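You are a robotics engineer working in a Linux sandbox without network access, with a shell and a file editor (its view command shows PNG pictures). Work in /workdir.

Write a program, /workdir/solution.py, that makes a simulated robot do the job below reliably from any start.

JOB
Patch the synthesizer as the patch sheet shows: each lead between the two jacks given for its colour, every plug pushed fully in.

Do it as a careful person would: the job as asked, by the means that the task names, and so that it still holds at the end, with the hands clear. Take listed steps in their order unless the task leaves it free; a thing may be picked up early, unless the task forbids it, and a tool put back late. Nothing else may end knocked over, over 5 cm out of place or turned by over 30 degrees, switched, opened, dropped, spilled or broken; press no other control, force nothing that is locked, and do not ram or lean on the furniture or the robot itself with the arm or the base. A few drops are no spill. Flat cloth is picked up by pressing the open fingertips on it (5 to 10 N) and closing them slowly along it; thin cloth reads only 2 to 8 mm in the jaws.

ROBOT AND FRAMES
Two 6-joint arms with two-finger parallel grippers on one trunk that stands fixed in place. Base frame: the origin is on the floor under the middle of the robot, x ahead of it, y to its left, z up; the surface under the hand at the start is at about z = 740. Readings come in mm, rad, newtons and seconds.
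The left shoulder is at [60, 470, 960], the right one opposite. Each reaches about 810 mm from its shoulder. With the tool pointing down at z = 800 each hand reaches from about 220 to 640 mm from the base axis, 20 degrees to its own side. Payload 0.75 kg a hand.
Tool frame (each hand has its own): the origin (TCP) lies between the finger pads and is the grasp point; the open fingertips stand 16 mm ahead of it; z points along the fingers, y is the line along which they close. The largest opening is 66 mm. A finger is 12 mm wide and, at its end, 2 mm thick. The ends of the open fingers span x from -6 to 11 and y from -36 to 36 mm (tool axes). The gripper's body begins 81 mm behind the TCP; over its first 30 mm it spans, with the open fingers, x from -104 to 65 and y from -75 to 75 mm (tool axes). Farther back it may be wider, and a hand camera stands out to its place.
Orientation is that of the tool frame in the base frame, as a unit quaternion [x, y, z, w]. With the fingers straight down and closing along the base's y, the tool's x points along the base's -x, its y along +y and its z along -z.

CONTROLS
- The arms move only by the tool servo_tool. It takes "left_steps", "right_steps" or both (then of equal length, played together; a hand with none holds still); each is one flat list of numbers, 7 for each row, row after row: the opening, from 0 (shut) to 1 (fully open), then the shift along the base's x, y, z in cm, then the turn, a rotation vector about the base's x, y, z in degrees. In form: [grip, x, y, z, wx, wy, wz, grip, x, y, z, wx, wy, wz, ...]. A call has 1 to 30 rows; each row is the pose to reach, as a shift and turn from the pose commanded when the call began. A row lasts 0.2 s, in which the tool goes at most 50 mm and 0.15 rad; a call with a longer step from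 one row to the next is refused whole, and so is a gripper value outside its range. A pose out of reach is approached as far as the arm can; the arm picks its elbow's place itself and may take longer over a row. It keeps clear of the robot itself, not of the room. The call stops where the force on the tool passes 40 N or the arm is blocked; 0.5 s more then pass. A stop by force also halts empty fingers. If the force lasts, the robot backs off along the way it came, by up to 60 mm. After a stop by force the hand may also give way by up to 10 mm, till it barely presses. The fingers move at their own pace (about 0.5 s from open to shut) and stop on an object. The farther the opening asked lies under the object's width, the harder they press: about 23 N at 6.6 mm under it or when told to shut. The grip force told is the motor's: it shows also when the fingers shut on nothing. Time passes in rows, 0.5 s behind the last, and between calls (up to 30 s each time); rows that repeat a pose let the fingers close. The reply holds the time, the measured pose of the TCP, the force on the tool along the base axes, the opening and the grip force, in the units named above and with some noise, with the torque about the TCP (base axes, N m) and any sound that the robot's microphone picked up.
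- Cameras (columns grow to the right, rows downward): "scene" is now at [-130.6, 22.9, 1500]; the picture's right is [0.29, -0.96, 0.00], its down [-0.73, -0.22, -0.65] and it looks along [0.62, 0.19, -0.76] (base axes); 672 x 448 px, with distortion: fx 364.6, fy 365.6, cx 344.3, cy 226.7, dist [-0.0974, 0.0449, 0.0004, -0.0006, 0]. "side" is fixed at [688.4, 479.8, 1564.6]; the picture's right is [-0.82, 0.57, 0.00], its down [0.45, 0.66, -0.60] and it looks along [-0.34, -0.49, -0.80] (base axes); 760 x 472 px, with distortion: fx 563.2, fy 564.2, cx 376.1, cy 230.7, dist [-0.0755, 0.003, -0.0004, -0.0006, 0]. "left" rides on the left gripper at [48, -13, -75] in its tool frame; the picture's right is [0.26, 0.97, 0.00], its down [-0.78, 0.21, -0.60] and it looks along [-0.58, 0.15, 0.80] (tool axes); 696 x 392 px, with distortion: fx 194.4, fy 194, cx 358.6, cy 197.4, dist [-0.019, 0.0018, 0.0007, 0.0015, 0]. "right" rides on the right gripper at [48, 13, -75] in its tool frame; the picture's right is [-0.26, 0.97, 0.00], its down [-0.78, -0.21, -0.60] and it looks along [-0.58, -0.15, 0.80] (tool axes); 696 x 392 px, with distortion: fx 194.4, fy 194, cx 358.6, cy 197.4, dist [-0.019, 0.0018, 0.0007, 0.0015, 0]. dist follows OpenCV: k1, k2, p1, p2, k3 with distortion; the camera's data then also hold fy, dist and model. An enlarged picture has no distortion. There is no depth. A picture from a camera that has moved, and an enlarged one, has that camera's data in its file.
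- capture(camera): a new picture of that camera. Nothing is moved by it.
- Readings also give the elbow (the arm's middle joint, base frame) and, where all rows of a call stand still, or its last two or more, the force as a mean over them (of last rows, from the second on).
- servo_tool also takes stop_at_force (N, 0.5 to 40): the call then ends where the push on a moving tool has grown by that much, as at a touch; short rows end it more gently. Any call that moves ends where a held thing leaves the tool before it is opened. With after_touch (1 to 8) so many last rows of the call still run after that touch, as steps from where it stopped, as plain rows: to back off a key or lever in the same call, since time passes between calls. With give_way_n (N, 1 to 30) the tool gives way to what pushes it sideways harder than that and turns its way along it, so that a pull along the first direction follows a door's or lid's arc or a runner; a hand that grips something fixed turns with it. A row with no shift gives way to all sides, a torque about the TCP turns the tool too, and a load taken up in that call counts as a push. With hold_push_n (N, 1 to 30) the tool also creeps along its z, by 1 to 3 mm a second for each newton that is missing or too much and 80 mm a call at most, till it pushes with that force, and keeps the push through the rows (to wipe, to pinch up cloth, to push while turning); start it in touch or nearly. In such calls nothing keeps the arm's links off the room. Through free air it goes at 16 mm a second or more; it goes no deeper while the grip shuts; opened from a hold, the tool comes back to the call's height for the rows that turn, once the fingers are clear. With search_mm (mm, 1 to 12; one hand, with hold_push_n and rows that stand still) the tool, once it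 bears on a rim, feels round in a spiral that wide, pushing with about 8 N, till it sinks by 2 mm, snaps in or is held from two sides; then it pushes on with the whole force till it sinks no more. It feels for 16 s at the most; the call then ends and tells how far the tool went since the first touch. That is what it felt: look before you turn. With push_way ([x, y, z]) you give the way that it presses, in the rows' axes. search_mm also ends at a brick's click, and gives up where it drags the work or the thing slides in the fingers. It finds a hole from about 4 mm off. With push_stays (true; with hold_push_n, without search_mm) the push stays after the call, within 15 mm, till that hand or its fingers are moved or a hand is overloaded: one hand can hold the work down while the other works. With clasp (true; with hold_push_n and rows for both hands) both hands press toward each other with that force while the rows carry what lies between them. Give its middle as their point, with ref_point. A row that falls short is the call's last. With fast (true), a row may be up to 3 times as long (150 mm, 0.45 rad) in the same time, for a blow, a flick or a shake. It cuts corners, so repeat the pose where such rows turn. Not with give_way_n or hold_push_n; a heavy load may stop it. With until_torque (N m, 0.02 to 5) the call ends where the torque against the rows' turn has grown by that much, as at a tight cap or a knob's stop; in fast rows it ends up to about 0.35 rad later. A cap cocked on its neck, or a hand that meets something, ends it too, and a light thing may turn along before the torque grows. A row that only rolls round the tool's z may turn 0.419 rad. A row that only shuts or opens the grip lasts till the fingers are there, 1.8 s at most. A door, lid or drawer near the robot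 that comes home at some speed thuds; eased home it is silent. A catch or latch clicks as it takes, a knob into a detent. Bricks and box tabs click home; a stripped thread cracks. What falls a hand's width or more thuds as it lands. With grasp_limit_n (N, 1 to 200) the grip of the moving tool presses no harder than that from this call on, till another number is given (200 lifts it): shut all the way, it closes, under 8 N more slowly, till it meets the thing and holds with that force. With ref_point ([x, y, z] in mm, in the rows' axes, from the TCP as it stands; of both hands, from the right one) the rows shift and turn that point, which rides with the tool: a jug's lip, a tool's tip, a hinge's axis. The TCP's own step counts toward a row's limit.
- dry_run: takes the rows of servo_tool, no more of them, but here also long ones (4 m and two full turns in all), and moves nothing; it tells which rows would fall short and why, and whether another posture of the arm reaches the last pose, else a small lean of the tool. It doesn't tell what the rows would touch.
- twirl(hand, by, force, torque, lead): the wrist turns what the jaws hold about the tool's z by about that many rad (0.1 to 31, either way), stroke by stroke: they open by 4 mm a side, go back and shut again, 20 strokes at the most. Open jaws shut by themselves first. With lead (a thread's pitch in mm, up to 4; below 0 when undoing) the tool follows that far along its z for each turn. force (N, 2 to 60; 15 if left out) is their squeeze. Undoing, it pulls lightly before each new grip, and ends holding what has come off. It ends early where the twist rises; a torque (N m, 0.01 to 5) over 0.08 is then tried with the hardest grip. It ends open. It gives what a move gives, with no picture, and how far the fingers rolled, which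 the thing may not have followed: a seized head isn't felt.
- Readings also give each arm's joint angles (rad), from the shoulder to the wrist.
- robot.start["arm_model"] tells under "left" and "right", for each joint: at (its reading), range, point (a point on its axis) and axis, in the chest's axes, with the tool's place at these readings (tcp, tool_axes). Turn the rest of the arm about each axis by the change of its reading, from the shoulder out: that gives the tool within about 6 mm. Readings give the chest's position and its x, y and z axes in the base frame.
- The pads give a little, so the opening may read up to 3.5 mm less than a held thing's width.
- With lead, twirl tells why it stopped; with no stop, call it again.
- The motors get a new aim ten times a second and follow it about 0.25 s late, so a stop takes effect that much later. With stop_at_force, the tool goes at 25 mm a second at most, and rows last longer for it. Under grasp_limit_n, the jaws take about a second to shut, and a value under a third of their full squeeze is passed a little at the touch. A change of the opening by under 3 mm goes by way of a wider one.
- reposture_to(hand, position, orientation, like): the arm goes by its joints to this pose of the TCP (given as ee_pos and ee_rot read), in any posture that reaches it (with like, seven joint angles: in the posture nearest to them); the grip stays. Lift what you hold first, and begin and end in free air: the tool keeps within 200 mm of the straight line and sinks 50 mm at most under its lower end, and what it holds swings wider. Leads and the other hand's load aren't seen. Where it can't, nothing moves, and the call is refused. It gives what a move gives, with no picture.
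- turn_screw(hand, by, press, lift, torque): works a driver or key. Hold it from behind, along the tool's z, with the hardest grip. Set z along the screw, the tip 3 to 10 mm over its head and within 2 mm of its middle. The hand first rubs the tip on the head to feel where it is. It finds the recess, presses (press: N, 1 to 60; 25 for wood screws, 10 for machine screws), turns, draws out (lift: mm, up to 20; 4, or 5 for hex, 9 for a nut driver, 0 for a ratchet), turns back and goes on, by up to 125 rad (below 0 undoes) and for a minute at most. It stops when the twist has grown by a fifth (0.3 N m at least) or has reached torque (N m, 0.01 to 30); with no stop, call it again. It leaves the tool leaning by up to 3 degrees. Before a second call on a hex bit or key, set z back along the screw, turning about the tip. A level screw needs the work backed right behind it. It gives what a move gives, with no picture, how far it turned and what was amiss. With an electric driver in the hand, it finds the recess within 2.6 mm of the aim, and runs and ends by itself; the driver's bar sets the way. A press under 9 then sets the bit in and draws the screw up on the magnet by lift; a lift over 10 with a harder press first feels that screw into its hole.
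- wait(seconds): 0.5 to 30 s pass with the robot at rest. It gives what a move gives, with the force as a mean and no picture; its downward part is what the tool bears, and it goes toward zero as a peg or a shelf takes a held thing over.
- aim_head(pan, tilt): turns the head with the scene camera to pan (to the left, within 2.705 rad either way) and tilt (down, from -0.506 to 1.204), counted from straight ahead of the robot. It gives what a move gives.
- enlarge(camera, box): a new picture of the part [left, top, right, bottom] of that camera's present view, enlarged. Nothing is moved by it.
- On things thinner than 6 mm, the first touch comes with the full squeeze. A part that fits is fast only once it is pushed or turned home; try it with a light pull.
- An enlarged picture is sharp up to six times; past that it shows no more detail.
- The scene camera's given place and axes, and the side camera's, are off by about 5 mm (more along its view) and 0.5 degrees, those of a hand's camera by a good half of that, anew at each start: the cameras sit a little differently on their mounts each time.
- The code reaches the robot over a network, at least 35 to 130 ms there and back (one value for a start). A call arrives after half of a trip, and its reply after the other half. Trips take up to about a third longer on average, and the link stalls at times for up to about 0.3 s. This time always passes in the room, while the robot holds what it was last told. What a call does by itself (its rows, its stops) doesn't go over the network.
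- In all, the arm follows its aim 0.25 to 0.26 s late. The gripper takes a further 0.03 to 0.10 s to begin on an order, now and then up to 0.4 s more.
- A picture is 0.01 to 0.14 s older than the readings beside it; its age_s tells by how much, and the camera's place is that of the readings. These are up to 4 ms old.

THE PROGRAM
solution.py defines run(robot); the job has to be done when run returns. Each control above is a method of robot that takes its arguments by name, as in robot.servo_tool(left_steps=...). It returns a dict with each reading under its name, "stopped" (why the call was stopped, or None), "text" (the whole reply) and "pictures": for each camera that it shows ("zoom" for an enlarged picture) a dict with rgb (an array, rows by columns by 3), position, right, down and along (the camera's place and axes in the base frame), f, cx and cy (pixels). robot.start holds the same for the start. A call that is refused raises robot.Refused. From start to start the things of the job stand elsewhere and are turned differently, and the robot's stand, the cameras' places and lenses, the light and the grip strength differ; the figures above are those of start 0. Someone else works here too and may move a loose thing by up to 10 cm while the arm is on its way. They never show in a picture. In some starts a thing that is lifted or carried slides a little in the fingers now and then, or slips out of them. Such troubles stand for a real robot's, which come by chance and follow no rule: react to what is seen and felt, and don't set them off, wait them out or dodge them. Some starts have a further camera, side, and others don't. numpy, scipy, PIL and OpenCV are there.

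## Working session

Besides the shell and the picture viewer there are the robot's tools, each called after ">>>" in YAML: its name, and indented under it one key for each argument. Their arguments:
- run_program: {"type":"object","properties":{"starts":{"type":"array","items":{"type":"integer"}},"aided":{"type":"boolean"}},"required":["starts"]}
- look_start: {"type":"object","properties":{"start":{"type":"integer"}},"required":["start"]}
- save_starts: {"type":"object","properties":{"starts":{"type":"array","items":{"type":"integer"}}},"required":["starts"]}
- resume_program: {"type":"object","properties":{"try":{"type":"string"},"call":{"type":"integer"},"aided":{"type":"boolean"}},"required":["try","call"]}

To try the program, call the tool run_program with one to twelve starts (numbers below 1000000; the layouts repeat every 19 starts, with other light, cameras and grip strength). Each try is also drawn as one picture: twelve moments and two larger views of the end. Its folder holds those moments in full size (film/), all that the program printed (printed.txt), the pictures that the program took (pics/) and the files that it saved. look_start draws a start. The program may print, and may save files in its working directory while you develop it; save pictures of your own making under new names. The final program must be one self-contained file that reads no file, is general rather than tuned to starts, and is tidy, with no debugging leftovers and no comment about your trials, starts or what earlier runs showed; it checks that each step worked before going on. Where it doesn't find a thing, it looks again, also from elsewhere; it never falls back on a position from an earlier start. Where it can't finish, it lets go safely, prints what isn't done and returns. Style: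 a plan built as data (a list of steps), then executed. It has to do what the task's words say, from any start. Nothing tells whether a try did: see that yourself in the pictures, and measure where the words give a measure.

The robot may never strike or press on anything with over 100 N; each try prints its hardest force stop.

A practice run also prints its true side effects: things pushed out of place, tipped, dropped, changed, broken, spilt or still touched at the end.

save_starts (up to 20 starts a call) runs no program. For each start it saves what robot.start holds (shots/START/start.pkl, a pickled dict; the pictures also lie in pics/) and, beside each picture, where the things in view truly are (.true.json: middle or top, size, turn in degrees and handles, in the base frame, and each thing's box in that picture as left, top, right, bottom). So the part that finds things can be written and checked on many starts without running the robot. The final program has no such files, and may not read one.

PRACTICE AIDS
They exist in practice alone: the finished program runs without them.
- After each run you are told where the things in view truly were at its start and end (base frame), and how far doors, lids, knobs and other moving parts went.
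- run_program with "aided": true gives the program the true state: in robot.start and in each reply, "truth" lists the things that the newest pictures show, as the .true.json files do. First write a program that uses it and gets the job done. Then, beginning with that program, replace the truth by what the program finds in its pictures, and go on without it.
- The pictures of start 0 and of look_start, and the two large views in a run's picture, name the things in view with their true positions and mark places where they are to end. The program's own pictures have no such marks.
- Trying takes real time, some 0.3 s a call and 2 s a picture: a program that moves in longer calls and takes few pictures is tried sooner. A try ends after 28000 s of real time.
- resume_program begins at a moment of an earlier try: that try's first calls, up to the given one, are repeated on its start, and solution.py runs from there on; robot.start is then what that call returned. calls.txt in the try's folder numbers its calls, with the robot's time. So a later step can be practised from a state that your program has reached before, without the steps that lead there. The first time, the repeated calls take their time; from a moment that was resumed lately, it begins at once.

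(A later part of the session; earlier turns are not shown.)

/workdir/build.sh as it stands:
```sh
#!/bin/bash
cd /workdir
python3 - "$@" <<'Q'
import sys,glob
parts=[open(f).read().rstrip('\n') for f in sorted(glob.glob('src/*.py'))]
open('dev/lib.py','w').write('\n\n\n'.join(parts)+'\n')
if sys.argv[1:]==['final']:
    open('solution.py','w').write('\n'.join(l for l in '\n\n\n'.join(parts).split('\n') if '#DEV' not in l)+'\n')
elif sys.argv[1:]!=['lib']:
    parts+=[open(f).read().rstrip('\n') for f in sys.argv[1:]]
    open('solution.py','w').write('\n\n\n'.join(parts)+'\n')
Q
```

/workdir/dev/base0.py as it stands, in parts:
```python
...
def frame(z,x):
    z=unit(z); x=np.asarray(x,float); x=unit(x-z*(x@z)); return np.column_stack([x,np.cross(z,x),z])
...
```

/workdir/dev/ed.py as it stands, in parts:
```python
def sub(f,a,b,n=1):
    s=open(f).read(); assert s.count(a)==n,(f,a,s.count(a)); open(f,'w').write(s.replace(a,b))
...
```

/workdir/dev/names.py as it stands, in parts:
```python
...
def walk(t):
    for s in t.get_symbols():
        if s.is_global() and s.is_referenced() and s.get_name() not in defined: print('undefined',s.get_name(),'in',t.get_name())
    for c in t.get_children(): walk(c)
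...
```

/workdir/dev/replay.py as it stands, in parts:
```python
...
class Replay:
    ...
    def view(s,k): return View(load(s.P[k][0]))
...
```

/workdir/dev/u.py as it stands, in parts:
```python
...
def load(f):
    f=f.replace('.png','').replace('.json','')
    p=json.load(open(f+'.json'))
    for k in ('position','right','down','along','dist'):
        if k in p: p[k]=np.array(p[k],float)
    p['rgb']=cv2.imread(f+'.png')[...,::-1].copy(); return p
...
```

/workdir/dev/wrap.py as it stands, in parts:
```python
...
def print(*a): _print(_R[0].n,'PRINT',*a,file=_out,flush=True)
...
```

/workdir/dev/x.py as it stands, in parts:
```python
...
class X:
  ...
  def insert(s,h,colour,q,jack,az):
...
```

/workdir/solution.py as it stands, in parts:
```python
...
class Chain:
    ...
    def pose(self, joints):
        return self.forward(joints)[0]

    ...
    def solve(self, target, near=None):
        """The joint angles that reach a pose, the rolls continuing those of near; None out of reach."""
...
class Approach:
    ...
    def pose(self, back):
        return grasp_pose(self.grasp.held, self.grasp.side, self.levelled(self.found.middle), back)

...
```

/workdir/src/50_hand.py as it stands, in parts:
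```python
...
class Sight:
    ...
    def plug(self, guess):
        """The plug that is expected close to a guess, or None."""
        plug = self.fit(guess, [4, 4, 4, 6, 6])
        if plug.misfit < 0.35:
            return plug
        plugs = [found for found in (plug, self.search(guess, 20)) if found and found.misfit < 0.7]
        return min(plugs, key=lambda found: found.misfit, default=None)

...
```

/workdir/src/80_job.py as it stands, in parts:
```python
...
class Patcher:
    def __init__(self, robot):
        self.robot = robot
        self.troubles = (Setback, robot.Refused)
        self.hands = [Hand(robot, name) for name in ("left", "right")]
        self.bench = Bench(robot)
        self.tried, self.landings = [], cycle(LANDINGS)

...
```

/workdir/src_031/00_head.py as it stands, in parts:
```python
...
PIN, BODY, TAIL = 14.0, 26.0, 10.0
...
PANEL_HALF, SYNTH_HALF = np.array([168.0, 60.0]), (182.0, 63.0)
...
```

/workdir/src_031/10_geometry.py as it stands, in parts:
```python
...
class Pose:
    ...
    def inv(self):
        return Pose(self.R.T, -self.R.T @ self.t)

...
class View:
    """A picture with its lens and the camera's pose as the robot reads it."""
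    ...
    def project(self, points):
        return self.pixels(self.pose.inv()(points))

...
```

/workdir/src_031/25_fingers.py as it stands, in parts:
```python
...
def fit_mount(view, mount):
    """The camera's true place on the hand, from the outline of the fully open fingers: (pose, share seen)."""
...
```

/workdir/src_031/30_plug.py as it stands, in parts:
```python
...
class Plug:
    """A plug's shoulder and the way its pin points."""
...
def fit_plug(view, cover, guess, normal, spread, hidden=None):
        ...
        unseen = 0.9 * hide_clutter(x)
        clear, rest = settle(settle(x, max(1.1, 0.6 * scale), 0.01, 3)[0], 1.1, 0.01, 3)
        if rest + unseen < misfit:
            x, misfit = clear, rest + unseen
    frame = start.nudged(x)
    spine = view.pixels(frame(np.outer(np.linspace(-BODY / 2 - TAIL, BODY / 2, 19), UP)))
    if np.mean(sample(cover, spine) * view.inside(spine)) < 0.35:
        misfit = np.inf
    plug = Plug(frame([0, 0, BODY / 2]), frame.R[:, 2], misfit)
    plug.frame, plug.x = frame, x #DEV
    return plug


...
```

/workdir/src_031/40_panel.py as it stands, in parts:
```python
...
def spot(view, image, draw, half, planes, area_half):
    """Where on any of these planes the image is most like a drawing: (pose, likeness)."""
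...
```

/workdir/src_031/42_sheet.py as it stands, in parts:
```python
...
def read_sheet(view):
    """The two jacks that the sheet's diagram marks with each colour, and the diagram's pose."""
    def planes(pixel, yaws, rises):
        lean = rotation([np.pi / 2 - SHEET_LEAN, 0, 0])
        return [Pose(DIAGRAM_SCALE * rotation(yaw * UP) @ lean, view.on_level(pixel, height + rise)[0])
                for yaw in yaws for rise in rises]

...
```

```bash
cd /workdir && cat src/10_geometry.py src/20_colour.py src/25_fingers.py src/40_panel.py src/42_sheet.py src/45_arm.py | grep -v '#DEV'
```

```text
# ---------------------------------------------------------------- geometry

UP = np.array([0.0, 0.0, 1.0])


def unit(v):
    v = np.asarray(v, float)
    return v / np.maximum(np.linalg.norm(v, axis=-1, keepdims=True), 1e-12)


def heading(angle):
    return np.array([np.cos(angle), np.sin(angle), 0.0])


def rotation(rotvec):
    return cv2.Rodrigues(np.asarray(rotvec, float))[0]


def rotvec(matrix):
    return cv2.Rodrigues(matrix)[0].ravel()


def axes(z, x):
    """Right-handed axes with the given z and an x as near to the given one as can be."""
    z = unit(z)
    x = unit(np.asarray(x, float) - z * np.dot(x, z))
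    return np.column_stack([x, np.cross(z, x), z])


def angle_between(a, b):
    return np.degrees(np.arccos(np.clip(unit(a) @ unit(b), -1, 1)))


class Pose:
    """A rigid transform: pose @ pose chains them, pose(points) maps points."""

    def __init__(self, R=None, t=(0, 0, 0)):
        self.R = np.eye(3) if R is None else np.asarray(R, float)
        self.t = np.asarray(t, float)

    def __matmul__(self, other):
        return Pose(self.R @ other.R, self.R @ other.t + self.t)

    def __call__(self, points):
        return np.asarray(points, float) @ self.R.T + self.t

    def inv(self):
        return Pose(self.R.T, -self.R.T @ self.t)

    def shifted(self, by):
        return Pose(self.R, self.t + by)

    def nudged(self, step):
        """Shifted (mm) and turned (degrees) in its own axes."""
        return self @ Pose(rotation(np.radians(step[3:6])), step[:3])

    def turn_to(self, other):
        return np.degrees(np.linalg.norm(rotvec(other.R @ self.R.T)))

    def toward(self, other, share):
        turn = rotation(share * rotvec(other.R @ self.R.T))
        return Pose(turn @ self.R, self.t + share * (other.t - self.t))


class View:
    """A picture with its lens and the camera's pose as the robot reads it."""

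    def __init__(self, picture):
        self.rgb = np.ascontiguousarray(picture["rgb"][..., :3], np.uint8)
        self.size = np.array(self.rgb.shape[1::-1])
        self.focal = np.array([picture["f"], picture.get("fy", picture["f"])], float)
        self.centre = np.array([picture["cx"], picture["cy"]], float) - PIXEL_MIDDLE
        self.dist = np.array(picture.get("dist", np.zeros(5)), float)
        self.pose = Pose(axes(picture["along"], picture["right"]), picture["position"])
        self.grey = cv2.cvtColor(self.rgb, cv2.COLOR_RGB2GRAY).astype(np.float32)

    def pixels(self, points):
        """Pixels of points given in the camera's axes."""
        points = np.asarray(points, float)
        depth = np.maximum(points[..., 2], 1e-3)
        x, y = points[..., 0] / depth, points[..., 1] / depth
        if self.dist.any():
            k1, k2, p1, p2 = self.dist[:4]
            r2 = np.minimum(x * x + y * y, 9.0)
            gain = 1 + k1 * r2 + k2 * r2 * r2
            x, y = (x * gain + 2 * p1 * x * y + p2 * (r2 + 2 * x * x),
                    y * gain + p1 * (r2 + 2 * y * y) + 2 * p2 * x * y)
        return np.stack([x, y], -1) * self.focal + self.centre

    def project(self, points):
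        return self.pixels(self.pose.inv()(points))

    def scale_at(self, point):
        """Pixels for each mm."""
        return self.focal[0] / max(self.pose.inv()(point)[2], 50.0)

    def rays(self, pixels):
        """Directions of pixels in the camera's axes, with a depth of one."""
        xy = (np.reshape(pixels, (-1, 2)) - self.centre) / self.focal
        if self.dist.any():
            xy = cv2.undistortPoints(xy[:, None], np.eye(3), self.dist)[:, 0]
        return np.column_stack([xy, np.ones(len(xy))])

    def on_level(self, pixels, z):
        rays = self.rays(pixels) @ self.pose.R.T
        return self.pose.t + rays * ((z - self.pose.t[2]) / rays[:, 2])[:, None]

    def inside(self, pixels, margin=0):
        return ((pixels >= margin) & (pixels <= self.size - 1 - margin)).all(-1)


def sample(image, pixels):
    """Image values at fractional pixels (an array of n x 2 or rows x columns x 2)."""
    grid = np.clip(pixels, -1e4, 1e4).astype(np.float32)
    flat = grid.ndim == 2
    values = cv2.remap(image, grid[None] if flat else grid, None, cv2.INTER_LINEAR,
                       borderMode=cv2.BORDER_REPLICATE)
    return values[0] if flat else values


def peak_offset(before, at, after):
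    return 0.5 * (before - after) / np.minimum(before - 2 * at + after, -1e-9)


def find_edges(image, pixels, normals, reach):
    """Along each normal, where the image falls most steeply: (offsets, steepness)."""
    steps = np.arange(-reach - 1.5, reach + 1.6, 0.5)
    profile = sample(image, pixels[:, None] + normals[:, None] * steps[:, None])
    fall = -ndimage.gaussian_filter1d(profile, 1.6, axis=1, order=1, mode="nearest") * 2
    favour = np.exp(-0.5 * (steps / (1.2 * reach)) ** 2)
    best = np.clip((fall * favour).argmax(1), 1, len(steps) - 2)
    row = np.arange(len(pixels))
    fine = peak_offset(fall[row, best - 1], fall[row, best], fall[row, best + 1])
    return steps[best] + 0.5 * np.clip(fine, -1, 1), fall[row, best]


def robust_fit(misses, start, spread, noise, rounds=5):
    """Parameters that make misses(parameters) small, outliers aside; each is held near 0 by its spread."""
    x = np.array(start, float)
    prior = np.diag(1 / np.square(np.asarray(spread, float)))
    for _ in range(rounds):
        r = misses(x)
        J = np.column_stack([(misses(x + step) - r) / 0.01 for step in 0.01 * np.eye(len(x))])
        weight = 1 / (1 + (r / (2 * noise)) ** 2) ** 1.5 / noise ** 2
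        normal = J.T @ (J * weight[:, None]) + prior
        x = x - np.linalg.solve(normal, J.T @ (weight * r) + prior @ x)
    return x, np.linalg.inv(normal)
# ---------------------------------------------------------------- colours

def white_balanced(rgb):
    """The picture with the cast of its commonest near-grey taken out."""
    pixels = rgb[::4, ::4].reshape(-1, 3).astype(np.float32) + 1
    pixels = pixels[(pixels.max(1) < 250) & (pixels.mean(1) > 55)]
    casts = np.log(pixels[:, [0, 2]] / pixels[:, [1]])
    cast = np.array([0.05, -0.08])
    likely = np.exp(-((casts - cast) ** 2).sum(1) / 0.045)
    for width in (0.15, 0.1, 0.07, 0.05):
        weight = likely * np.exp(-((casts - cast) ** 2).sum(1) / (2 * width ** 2))
        cast = (weight @ casts + 1e-6 * cast) / (weight.sum() + 1e-6)
    return (rgb / np.exp([cast[0], 0, cast[1]])).astype(np.float32)


class Colours:
    """Where a picture shows the colours of the leads."""

    def __init__(self, rgb):
        self.rgb = white_balanced(rgb)
        smooth = cv2.GaussianBlur(self.rgb, (0, 0), 0.6)
        self.hue, saturation, value = cv2.split(cv2.cvtColor(smooth, cv2.COLOR_RGB2HSV))
        self.saturation = saturation * value / (value + 5)

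    def likeness(self, colour):
        """From 0 to 1, whatever the shade."""
        hue, width, least = HUES[colour]
        gap = (self.hue - hue + 180) % 360 - 180
        return np.clip(0.5 + (self.saturation * np.exp(-(gap / width) ** 4) - least) / 0.36, 0, 1)

    def mask(self, colour):
        return self.likeness(colour) > 0.5

    def leads(self, but=None, margin=1):
        """The pixels on or near any lead but that of one colour."""
        mask = np.any([self.mask(colour) for colour in HUES if colour != but], axis=0).astype(np.uint8)
        return cv2.dilate(mask, np.ones((2 * margin + 1,) * 2, np.uint8)) > 0

    def cover(self, colour):
        """The share of each pixel that has this colour: along an edge, the mix of what lies on either side."""
        likeness = self.likeness(colour)
        mask = (likeness > 0.5).astype(np.float32)
        disc = cv2.getStructuringElement(cv2.MORPH_ELLIPSE, (5, 5))
        inner, outer = cv2.erode(mask, disc), cv2.erode(1 - mask, disc)
        front, back = (cv2.GaussianBlur(self.rgb * weight[..., None], (0, 0), 1.6)
                       / (cv2.GaussianBlur(weight, (0, 0), 1.6)[..., None] + 1e-9)
                       for weight in (inner + 1e-3 * mask, outer + 1e-3 * (1 - mask)))
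        share = (((self.rgb - back) * (front - back)).sum(-1) + 60 * likeness) / (((front - back) ** 2).sum(-1) + 60)
        return cv2.GaussianBlur(np.clip(share, inner, 1 - outer).astype(np.float32), (0, 0), 0.5)
# ---------------------------------------------------------------- the fingers in their own camera

def finger_outline(opening):
    """Points on the outline of both fingers, and the way the outline runs there."""
    points, ways = [], []
    for side in (1, -1):
        for (a, b), count in zip(FINGER_EDGES, (30, 30, 6)):
            along = a + (b - a) * np.linspace(0, 1, count + 4)[2:-2, None]
            points.append((along + [0, opening / 2, 0]) * [1, side, 1])
            ways.append(np.tile(unit(b - a) * [side, 1, side], (count, 1)))
    return np.vstack(points), np.vstack(ways)


def fit_mount(view, mount):
    """The camera's true place on the hand, from the outline of the fully open fingers: (pose, share seen)."""
    points, ways = finger_outline(FULL_OPENING)
    darkness = -np.log(np.clip(cv2.GaussianBlur(view.grey, (0, 0), 0.7), 25, 110))

    def outline(x):
        return view.pixels(mount.nudged(x).inv()(points))

    way = unit(view.pixels(mount.inv()(points + 0.1 * ways)) - outline(np.zeros(6)))
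    normals = np.column_stack([way[:, 1], -way[:, 0]])
    tries = []
    for start in np.vstack([np.zeros(6), 3 * np.eye(6)[:3], -3 * np.eye(6)[:3]]):
        x = start
        for reach in (14, 10, 6, 3, 2):
            edges = outline(x) + normals * find_edges(darkness, outline(x), normals, reach)[0][:, None]
            x = robust_fit(lambda y: ((outline(y) - edges) * normals).sum(1), x,
                           [3, 3, 4, 0.3, 0.3, 0.3], reach / 6, 3)[0]
        offsets, steepness = find_edges(darkness, outline(x), normals, 3)
        tries.append((mount.nudged(x), np.mean((np.abs(offsets) < 0.7) & (steepness > 0.05))))
    return max(tries, key=lambda found: found[1])


def finger_mask(view, mount, opening, margin=1.0):
    """The pixels that the fingers may cover."""
    mask = np.zeros(view.grey.shape, np.uint8)
    hull = np.array([[7.4, 0.3, 16], [7.4, 2.5, 16], [-2, 0.3, 16], [-2, 2.5, 16], [15, 17.5, -20],
                     [17, 4.6, -30], [17, 21.7, -30], [-21.1, 5.5, -40], [-21.1, 25, -40]])
    root = np.array([[x, y, z] for x, z in ((17, -30), (26, -44), (27, -55), (-26, -55), (-21.1, -40))
                     for y in (6.5, 26.0)])
    for side in (1, -1):
        for part in (hull, root):
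            corners = view.pixels(mount.inv()((part + [0, opening / 2, 0]) * [1, side, 1]))
            cv2.fillConvexPoly(mask, cv2.convexHull(np.round(corners).astype(np.int32)), 1)
    size = 2 * int(margin * view.focal[0] / 100) + 1
    return cv2.dilate(mask, np.ones((size, size), np.uint8)) > 0
# ---------------------------------------------------------------- the synthesizer's panel

PRINT_SCALE = 4.0


def panel_grid(scale, half=PANEL_HALF):
    """Points of the panel, one for each pixel of a picture of it."""
    x, y = np.meshgrid(*[(np.arange(round(2 * h * scale)) + 0.5) / scale - h for h in half])
    return np.stack([x, y, 0 * x], -1)


def drawn_jacks(scale, half):
    """The jacks, and the dark boxes round the outputs."""
    x, y, _ = np.moveaxis(panel_grid(scale, half), -1, 0)
    picture = np.full(x.shape, 185, np.float32)
    for middle in MODULE_X:
        picture[(np.abs(x - middle) < 13) & (np.abs(y + 40) < 16)] = 48
    for jack in JACKS.values():
        gap = np.hypot(x - jack[0], y - jack[1])
        picture[gap < 5.3] = 125
        picture[gap < 2.2] = 20
    return picture


def drawn_panel(scale, half=PANEL_HALF):
    """The panel's main marks and its surroundings, without its lettering."""
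    x, y, _ = np.moveaxis(panel_grid(scale, half), -1, 0)
    picture = drawn_jacks(scale, half)
    picture[np.abs(x[..., None] - MODULE_X - 28).min(-1) < 0.5] = 60
    picture[(np.abs(x) > PANEL_HALF[0]) | (y < -PANEL_HALF[1])] = 40
    picture[y > PANEL_HALF[1]] = 100
    return picture


def spot(view, image, draw, half, planes, area_half):
    """Where on any of these planes the image is most like a drawing: (pose, likeness)."""
    scale = 0.5
    pattern = cv2.resize(draw(4 * scale, half), None, fx=0.25, fy=0.25, interpolation=cv2.INTER_AREA)
    pattern = cv2.GaussianBlur(pattern, (0, 0), 1.0)
    area = panel_grid(scale, area_half)
    best = (planes[0], -1.0)
    for plane in planes:
        flat = cv2.GaussianBlur(sample(image, view.project(plane(area))), (0, 0), 0.8)
        _, likeness, _, (column, row) = cv2.minMaxLoc(cv2.matchTemplate(flat, pattern, cv2.TM_CCOEFF_NORMED))
        if likeness > best[1]:
            best = (Pose(plane.R, plane(area[row, column] + [*(half - 0.5 / scale), 0])), likeness)
    return best


def spot_panel(view):
    """The panel's rough pose in a picture of the table: (pose, likeness)."""
    middle = view.on_level(view.size / 2, PANEL_Z)[0]
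    planes = [Pose(rotation(yaw * UP), middle) for yaw in np.radians(np.arange(-150, -29, 1.5))]
    return spot(view, view.grey, drawn_panel, PANEL_HALF + 10, planes, (520, 340))


def panel_matches(view, camera, picture, reach, size, hidden):
    """Points of the panel's picture and the pixels where the view shows them; camera is in the panel's axes."""
    width, height = view.size
    lens = np.array([[view.focal[0], 0, view.centre[0]], [0, view.focal[1], view.centre[1]], [0, 0, 1]])
    to_camera = camera.inv()
    to_pixels = lens @ np.column_stack([to_camera.R[:, :2], to_camera.t])
    step = 1 / PRINT_SCALE
    from_print = np.array([[step, 0, step / 2 - PANEL_HALF[0]], [0, step, step / 2 - PANEL_HALF[1]], [0, 0, 1]])
    tripled = np.array([[3, 0, 1], [0, 3, 1], [0, 0, 1.0]])
    expected = cv2.warpPerspective(picture, tripled @ to_pixels @ from_print, (3 * width, 3 * height),
                                   borderMode=cv2.BORDER_REPLICATE)
    blur = max(0.7, reach / 16)
    expected = cv2.GaussianBlur(cv2.resize(expected, (width, height), interpolation=cv2.INTER_AREA), (0, 0), blur)
    seen = cv2.GaussianBlur(view.grey, (0, 0), blur)

    columns, rows = np.meshgrid(np.arange(width), np.arange(height))
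    on_panel = np.stack([columns, rows, np.ones_like(rows)], -1) @ np.linalg.inv(to_pixels).T
    x, y = np.moveaxis(on_panel[..., :2] / np.maximum(on_panel[..., 2:], 1e-9), -1, 0)
    usable = (np.abs(x) < PANEL_HALF[0] - 2) & (y > 1 - PANEL_HALF[1]) & (y < KNOB_Y - 10)
    if hidden is not None:
        usable &= ~hidden
    roomy = cv2.blur(usable.astype(np.float32), (2 * size + 1,) * 2) > 0.7
    roomy[:size + 2] = roomy[-size - 2:] = roomy[:, :size + 2] = roomy[:, -size - 2:] = False
    corners = cv2.goodFeaturesToTrack(expected, 160, 0.02, size * 0.9, mask=roomy.astype(np.uint8), blockSize=size)

    points, pixels = [], []
    for c, r in [] if corners is None else corners[:, 0].astype(int):
        patch = np.s_[r - size:r + size + 1, c - size:c + size + 1]
        left, top = max(c - size - reach, 0), max(r - size - reach, 0)
        around = seen[top:r + size + reach + 1, left:c + size + reach + 1]
        mask = None if usable[patch].all() else usable[patch].astype(np.float32)
        likeness = np.nan_to_num(cv2.matchTemplate(around, expected[patch], cv2.TM_CCOEFF_NORMED, mask=mask),
                                 posinf=0, neginf=0)
        _, best, _, (i, j) = cv2.minMaxLoc(likeness)
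        if 0.65 < best < 1.01 and 0 < i < likeness.shape[1] - 1 and 0 < j < likeness.shape[0] - 1:
            points.append([x[r, c], y[r, c], 0])
            pixels.append([left + size + i + peak_offset(*likeness[j, i - 1:i + 2]),
                           top + size + j + peak_offset(*likeness[j - 1:j + 2, i])])
    return np.array(points), np.array(pixels)


def track_panel(view, carrier, mount, picture, spread, reaches, hidden=None):
    """Refines the pose, in the panel's axes, of what carries the camera: (pose, marks that agree).

    The view must be free of distortion.
    """
    x, agree = np.zeros(6), 0
    for reach in reaches:
        points, pixels = panel_matches(view, carrier.nudged(x) @ mount, picture, reach,
                                       20 if reach > 12 else 12, hidden)
        if len(points) < 6:
            return carrier, 0

        def misses(y):
            return (view.pixels((carrier.nudged(y) @ mount).inv()(points)) - pixels).ravel()

        def gaps(y):
            return np.linalg.norm(misses(y).reshape(-1, 2), axis=1)

        if reach > 12:
            x = consensus(misses, x, spread)
        for noise in (reach / 8, max(0.4, reach / 24)):
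            x = robust_fit(misses, x, spread, min(noise, 3), 3)[0]
        agree = int((gaps(x) < 1.2).sum())
    return carrier.nudged(x), agree


def consensus(misses, start, spread):
    """The parameters, each set fitted to three matches, that most of the matches agree with."""
    r = misses(start).reshape(-1, 2)
    J = np.stack([(misses(start + step).reshape(-1, 2) - r) / 0.01 for step in 0.01 * np.eye(len(start))], -1)
    prior = np.diag(4 / np.square(spread))
    best = (-1.0, start)
    for picks in np.random.default_rng(0).integers(len(r), size=(150, 3)):
        A = J[picks].reshape(6, -1)
        x = start - np.linalg.solve(A.T @ A + prior, A.T @ r[picks].ravel() + prior @ start)
        x = x - np.linalg.solve(A.T @ A + prior, A.T @ misses(x).reshape(-1, 2)[picks].ravel() + prior @ x)
        support = np.exp(-(misses(x).reshape(-1, 2) ** 2).sum(1) / 32).sum() - 0.2 * np.sum((x / spread) ** 2)
        best = max(best, (support, x), key=lambda found: found[0])
    return best[1]


def level_panel(view, camera):
    """The panel's pose in the base frame, given a fixed camera's pose in the panel's axes."""
    pose = view.pose @ camera.inv()
    return Pose(axes(UP, pose.R[:, 0]), view.on_level(view.project(pose.t), PANEL_Z)[0])
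# ---------------------------------------------------------------- the patch sheet

def read_sheet(view):
    """The two jacks that the sheet's diagram marks with each colour, and the diagram's pose."""
    def planes(pixel, yaws, rises):
        lean = rotation([np.pi / 2 - SHEET_LEAN, 0, 0])
        return [Pose(DIAGRAM_SCALE * rotation(yaw * UP) @ lean, view.on_level(pixel, height + rise)[0])
                for yaw in yaws for rise in rises]

    height = TABLE_Z + DIAGRAM_RISE * np.cos(SHEET_LEAN)
    image = view.rgb.min(-1).astype(np.float32)
    diagram = spot(view, image, drawn_jacks, PANEL_HALF,
                   planes(view.size / 2, np.radians(np.arange(-130, -49, 2)), [0]), (400, 230))[0]
    for _ in range(2):
        yaws = np.arctan2(diagram.R[1, 0], diagram.R[0, 0]) + np.radians(np.arange(-2, 2.1, 1))
        diagram, likeness = spot(view, image, drawn_jacks, PANEL_HALF,
                                 planes(view.project(diagram.t), yaws, np.arange(-24, 25, 6)), PANEL_HALF + [70, 20])

    colours = Colours(view.rgb)
    dot = rings(12, (1.5, 0), (3.0, 0), (4.5, 0))
    patch = {}
    for colour in HUES:
        tint = colours.likeness(colour)
        marks = sorted((sample(tint, view.project(diagram(place + dot))).mean(), jack) for jack, place in JACKS.items())
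        if marks[-2][0] > max(0.25, 1.2 * marks[-3][0]):
            patch[colour] = (marks[-1][1], marks[-2][1])
    return patch, Pose(diagram.R / DIAGRAM_SCALE, diagram.t)
# ---------------------------------------------------------------- arm kinematics

class Chain:
    """The six moving joints of an arm."""

    def __init__(self, start, name):
        model = {key: np.array(value, float) for key, value in start["arm_model"][name].items()}
        chest = Pose(np.transpose(start["chest axes"]), start["chest position"])
        self.moving = np.flatnonzero(np.abs(model["axis"]).sum(1) > 0.5)
        self.rest, self.range = model["at"][self.moving], model["range"][self.moving]
        self.points = chest(model["point"][self.moving])
        self.axes = unit(model["axis"][self.moving]) @ chest.R.T
        self.tool = chest @ Pose(axes(model["tool_axes"][2], model["tool_axes"][0]), model["tcp"])
        self.links = np.linalg.norm(self.points[[1, 4]] - self.points[2], axis=1)
        self.error, self.shift = np.zeros(6), np.zeros(3)

    def calibrate(self, joints, seen):
        """Makes the chain agree with a seen pose of the tool, by errors of the wrist's joints and a shift."""
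        miss, J = self.miss(joints, seen)
        wrist = J[3:, 3:]
        self.error[3:] = np.linalg.solve(wrist.T @ wrist + 30 ** 2 * np.eye(3), wrist.T @ miss[3:])
        self.shift = seen.t - self.pose(joints).t
        self.points, self.tool = self.points + self.shift, self.tool.shifted(self.shift)

    def forward(self, joints):
        """The tool's pose, and a point on each joint's axis with that axis."""
        R, t = np.eye(3), np.zeros(3)
        points, turned = np.empty((6, 3)), np.empty((6, 3))
        for i, angle in enumerate(joints + self.error - self.rest):
            points[i], turned[i] = R @ self.points[i] + t, R @ self.axes[i]
            R = R @ rotation(self.axes[i] * angle)
            t = points[i] - R @ self.points[i]
        return Pose(R, t) @ self.tool, points, turned

    def pose(self, joints):
        return self.forward(joints)[0]

    def miss(self, joints, target):
        """What the tool lacks to a target, a radian counted as 200 mm, and how each joint changes that."""
        pose, points, turned = self.forward(joints)
        miss = np.r_[target.t - pose.t, 200 * rotvec(target.R @ pose.R.T)]
        return miss, np.hstack([np.cross(turned, pose.t - points), 200 * turned]).T

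    def arm_angles(self, wrist):
        """The bearing of the wrist from the shoulder, the upper arm's dip and the elbow's bend; None out of reach."""
        reach = wrist - self.points[1]
        span = np.linalg.norm(reach)
        upper, fore = self.links
        if not 100 < span < upper + fore - 3:
            return None
        rise = np.arccos((upper ** 2 + span ** 2 - fore ** 2) / (2 * upper * span))
        bend = np.arccos((span ** 2 - upper ** 2 - fore ** 2) / (2 * upper * fore))
        return np.array([np.arctan2(reach[1], reach[0]) * self.axes[0, 2], -np.arcsin(reach[2] / span) - rise, bend])

    def wrist(self, pose):
        return (pose @ self.tool.inv())(self.points[4])

    def solve(self, target, near=None):
        """The joint angles that reach a pose, the rolls continuing those of near; None out of reach."""
        angles = self.arm_angles(self.wrist(target))
        if angles is None:
            return None
        joints = np.r_[self.rest[:3] + angles - self.arm_angles(self.points[4]), 0, 0, 0] - self.error
        straight, _, turned = self.forward(joints)
        frame = axes(turned[3], turned[4])
        M = frame.T @ target.R @ straight.R.T @ frame
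        joints[3:] += (np.arctan2(M[0, 2], -M[1, 2]), np.arccos(np.clip(M[2, 2], -1, 1)),
                       np.arctan2(M[2, 0], M[2, 1]) * np.sign(turned[5] @ turned[3]))
        if near is not None:
            joints -= 2 * np.pi * np.round((joints - near) / (2 * np.pi))
        miss, J = self.miss(joints, target)
        return joints + np.linalg.solve(J.T @ J + 4 * np.eye(6), J.T @ miss)

    def room(self, joints):
        """How far the joints are from their nearest limit."""
        return np.minimum(joints - self.range[:, 0], self.range[:, 1] - joints).min()

    def ease(self, pose):
        """How freely the arm moves at a pose: 1 leaves just enough for corrections, 0 is out of reach."""
        joints = self.solve(pose)
        if joints is None:
            return 0.0
        spare = self.links.sum() - np.linalg.norm(self.wrist(pose) - self.points[1])
        return max(min(self.room(joints) / 0.15, (joints[4] - 0.1) / 0.19, spare / 22), 0.0)

    def strain(self, joints, point, force):
        """By how much the aims must lead the joints for a point of the tool to push with a force."""
        tool, points, turned = self.forward(joints)
        return np.cross(turned, tool(point) - points) @ force / 1000 / STIFFNESS

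    def friction(self, joints):
        """How far each joint sags under its aim, and the band round that within which it sticks (rad)."""
        tool, points, turned = self.forward(joints)
        masses = np.array([0.2 * points[1] + 0.8 * points[2], (points[2] + points[4]) / 2, tool([0, 0, -110])])
        levers = np.cross(turned[:, None], masses - points[:, None])[..., 2]
        load = 0.008 * (levers * (np.arange(6)[:, None] < [2, 3, 6])).sum(1)
        return SAG * load, BAND + BAND_GROWTH * np.abs(load)
```

```bash
cd /workdir && grep -n "mount_seen\|read_mount\|robust_fit\|cKDTree\|fit_mount" solution.py; grep -n "mount_seen\|read_mount" dev/wrap.py dev/resume.py; cat dev/names.py; cat dev/wrap.py; python3 - <<'E'
import ast,re,collections
s=open('solution.py').read()
t=ast.parse(s)
st=collections.Counter();ld=collections.Counter()
for n in ast.walk(t):
    if isinstance(n,ast.Attribute):
        (st if isinstance(n.ctx,ast.Store) else ld)[n.attr]+=1
print('unused attrs',[a for a in st if not ld[a]])
meths=[f.name for c in ast.walk(t) if isinstance(c,ast.ClassDef) for f in c.body if isinstance(f,ast.FunctionDef)]
print('unused methods',[m for m in meths if not ld[m] and not m.startswith('__')])
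for f in ast.walk(t):
    if isinstance(f,ast.FunctionDef):
        S={n.id for n in ast.walk(f) if isinstance(n,ast.Name) and isinstance(n.ctx,ast.Store)}|{a.arg for a in f.args.args}
        L={n.id for n in ast.walk(f) if isinstance(n,ast.Name) and isinstance(n.ctx,ast.Load)}
        u=S-L-{'_','self'}
        if u: print(f.name,u)
L={n.id for n in ast.walk(t) if isinstance(n,ast.Name) and isinstance(n.ctx,ast.Load)}
for n in t.body:
    if isinstance(n,(ast.Import,ast.ImportFrom)):
        for a in n.names:
            if (a.asname or a.name) not in L: print('unused import',a.name)
E
```

```text
9:from scipy.spatial import cKDTree
209:def robust_fit(misses, start, spread, noise, rounds=5):
286:def fit_mount(view, mount):
301:            x = robust_fit(lambda y: ((outline(y) - edges) * normals).sum(1), x,
413:        x = robust_fit(misses, x, [*spread, roll, 0.1], 0.25, rounds)[0]
607:            x = robust_fit(misses, x, spread, min(noise, 3), 3)[0]
800:        self.read_mount = self.pose.inv() @ self.lens.pose
801:        self.mount, self.mount_seen = fit_mount(self.lens, self.read_mount)
import ast,builtins,sys,symtable,re
src=open('/workdir/solution.py').read()
top=symtable.symtable(src,'s','exec')
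defined={s.get_name() for s in top.get_symbols() if s.is_assigned() or s.is_imported() or s.is_namespace()}|set(dir(builtins))
def walk(t):
    for s in t.get_symbols():
        if s.is_global() and s.is_referenced() and s.get_name() not in defined: print('undefined',s.get_name(),'in',t.get_name())
    for c in t.get_children(): walk(c)
walk(top)
for n in set(re.findall(r'def (\w+)',src))|{d for d in defined if d.isupper()}:
    if len(re.findall(r'\b'+n+r'\b',src))<2 and not n.startswith('__') and n!='run': print('never used',n)
for i,l in enumerate(src.split('\n')):
    if len(l)>120 and '#DEV' not in l and i<src[:src.find('import pickle')].count('\n'): print('long',i+1,len(l))
import pickle, time as _time, traceback
np.set_printoptions(precision=1,suppress=True,linewidth=200,legacy='1.25') if np.__version__>='2' else np.set_printoptions(precision=1,suppress=True,linewidth=200)
_out=open('out.txt','w'); _R=[]
CAP,SETBACKS=760,12
class Cap(BaseException): pass
_print=print
def print(*a): _print(_R[0].n,'PRINT',*a,file=_out,flush=True)
def log(*a):
    _print(_R[0].n,*a,file=_out,flush=True)
    _R[0].setbacks+=str(a[0]).startswith('SETBACK')
class Logged:
    def __init__(s,r): s.r=r; s.start=r.start; s.n=0; s.setbacks=0; s.log=[]; s.truth={}; s.aims=[]
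    def __getattr__(s,name):
        f=getattr(s.r,name)
        if name=='Refused': return f
        def g(**k):
            if s.n>=CAP or s.setbacks>=SETBACKS: raise Cap()
            s.n+=1; r=f(**k)
            for c,p in r['pictures'].items():
                cv2.imwrite(f'c{s.n:03d}.jpg',p['rgb'][...,::-1],[cv2.IMWRITE_JPEG_QUALITY,90])
            for c in HUES:
                ts=[t for t in r.get('truth') or [] if t['name']==c+' plug']
                if ts and r['pictures']: s.truth[c]=ts
            s.log.append((s.n,name,k,{a:b for a,b in r.items() if a!='pictures'}))
            extra=[l for l in r['text'].split('\n') if not l.startswith(('left_','right_','time','chest','head','left joints','right joints','taken','stops so far')) and 'times; it has' not in l]
            if extra: log('   ',name,extra)
            return r
        return g
    def save(s): pickle.dump(s.log,open('log.pkl','wb')); pickle.dump(s.aims,open('aims.pkl','wb'))
def truth(c): return ' '.join(f"T{np.array(t['centre']).astype(int)}h{(t['yaw']+270)%360-180:.0f}d{90-t['tilt']}" for t in _R[0].truth.get(c,[]))
_T0=_time.time()
def clock(): return f"real {_time.time()-_T0:.0f} robot {[l[3]['time'] for l in _R[0].log if 'time' in l[3]][-1]} at {_time.strftime('%H:%M:%S')}"
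def describe(p): return f"h{np.degrees(np.arctan2(p.way[1],p.way[0])):.0f}d{-np.degrees(np.arcsin(p.way[2])):.0f}"
def snapshot(p):
    r=_R[0]
    if 'side' in r.start['pictures']:
        v=View(r.start['pictures']['side']); enlarged(r,'side',v.size,v.project(p.bench.panel([0,-80,0])),1.8)
    else: p.bench.head.look(p.bench.panel([0,-80,0]),700)
_run=run
def run(robot):
    robot=Logged(robot); _R.append(robot); t=_time.time()
    pickle.dump(robot.start,open('start.pkl','wb'))
    try: _run(robot)
    except Cap: log('CAPPED')
    except Exception: log(traceback.format_exc()); raise
    finally: log('END real',round(_time.time()-t),'cpu',round(_time.process_time())); robot.save()
unused attrs ['mount_seen']
unused methods []
read_sheet {'likeness'}
unused import cKDTree
```

```bash
cd /workdir && python3 - <<'E'
import sys
sys.path.insert(0,'dev')
from ed import *
sub('src/00_head.py','from scipy.spatial import cKDTree\n','',1)
sub('src/10_geometry.py','''        normal = J.T @ (J * weight[:, None]) + prior
        x = x - np.linalg.solve(normal, J.T @ (weight * r) + prior @ x)
    return x, np.linalg.inv(normal)''','''        x = x - np.linalg.solve(J.T @ (J * weight[:, None]) + prior, J.T @ (weight * r) + prior @ x)
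    return x''',1)
sub('src/25_fingers.py','reach / 6, 3)[0]','reach / 6, 3)',1)
sub('src/25_fingers.py','fully open fingers: (pose, share seen)."""','fully open fingers."""',1)
sub('src/25_fingers.py','    return max(tries, key=lambda found: found[1])\n','    return max(tries, key=lambda found: found[1])[0]\n',1)
sub('src/30_plug.py','0.25, rounds)[0]','0.25, rounds)',1)
sub('src/40_panel.py','min(noise, 3), 3)[0]','min(noise, 3), 3)',1)
sub('src/50_hand.py','''        self.read_mount = self.pose.inv() @ self.lens.pose
        self.mount, self.mount_seen = fit_mount(self.lens, self.read_mount)
''','''        self.mount = fit_mount(self.lens, self.pose.inv() @ self.lens.pose)
''',1)
sub('src/42_sheet.py','''        diagram, likeness = spot(view, image, drawn_jacks, PANEL_HALF,
                                 planes(view.project(diagram.t), yaws, np.arange(-24, 25, 6)), PANEL_HALF + [70, 20])
''','''        diagram = spot(view, image, drawn_jacks, PANEL_HALF,
                       planes(view.project(diagram.t), yaws, np.arange(-24, 25, 6)), PANEL_HALF + [70, 20])[0]
''',1)
sub('src/30_plug.py','''    plug = Plug(frame([0, 0, BODY / 2]), frame.R[:, 2], misfit)
    plug.frame, plug.x = frame, x #DEV
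    return plug
''','''    return Plug(frame([0, 0, BODY / 2]), frame.R[:, 2], misfit)
''',1)
sub('src/80_job.py','self.troubles = (Setback, robot.Refused)','self.troubles = (Setback, robot.Refused, np.linalg.LinAlgError, cv2.error)',1)
E
./build.sh final && python3 dev/names.py; grep -n "log(\|DEV\|truth" solution.py; awk 'length>120' solution.py | head; python3 - <<'E'
import pickle,glob,importlib.util,numpy as np
spec=importlib.util.spec_from_file_location('s','/workdir/solution.py');m=importlib.util.module_from_spec(spec);spec.loader.exec_module(m)
class R: pass
r=R(); r.start=pickle.load(open(sorted(glob.glob('/workdir/runs/031_start40/start.pkl'))[0],'rb')); r.Refused=Exception
p=m.Patcher(r); print(p.hands[0].mount.t,p.hands[1].mount.t)
v=m.View(r.start['pictures']['scene']); print(m.read_sheet(v)[0])
E
rm -rf src_032; cp -r src src_032; cp solution.py src_032/solution_final.txt
```

```text
226:    casts = np.log(pixels[:, [0, 2]] / pixels[:, [1]])
287:    darkness = -np.log(np.clip(cv2.GaussianBlur(view.grey, (0, 0), 0.7), 25, 110))
[ 48.60361802 -11.97589913 -75.81718679] [ 51.15099561  11.64520324 -78.60315149]
{}
```

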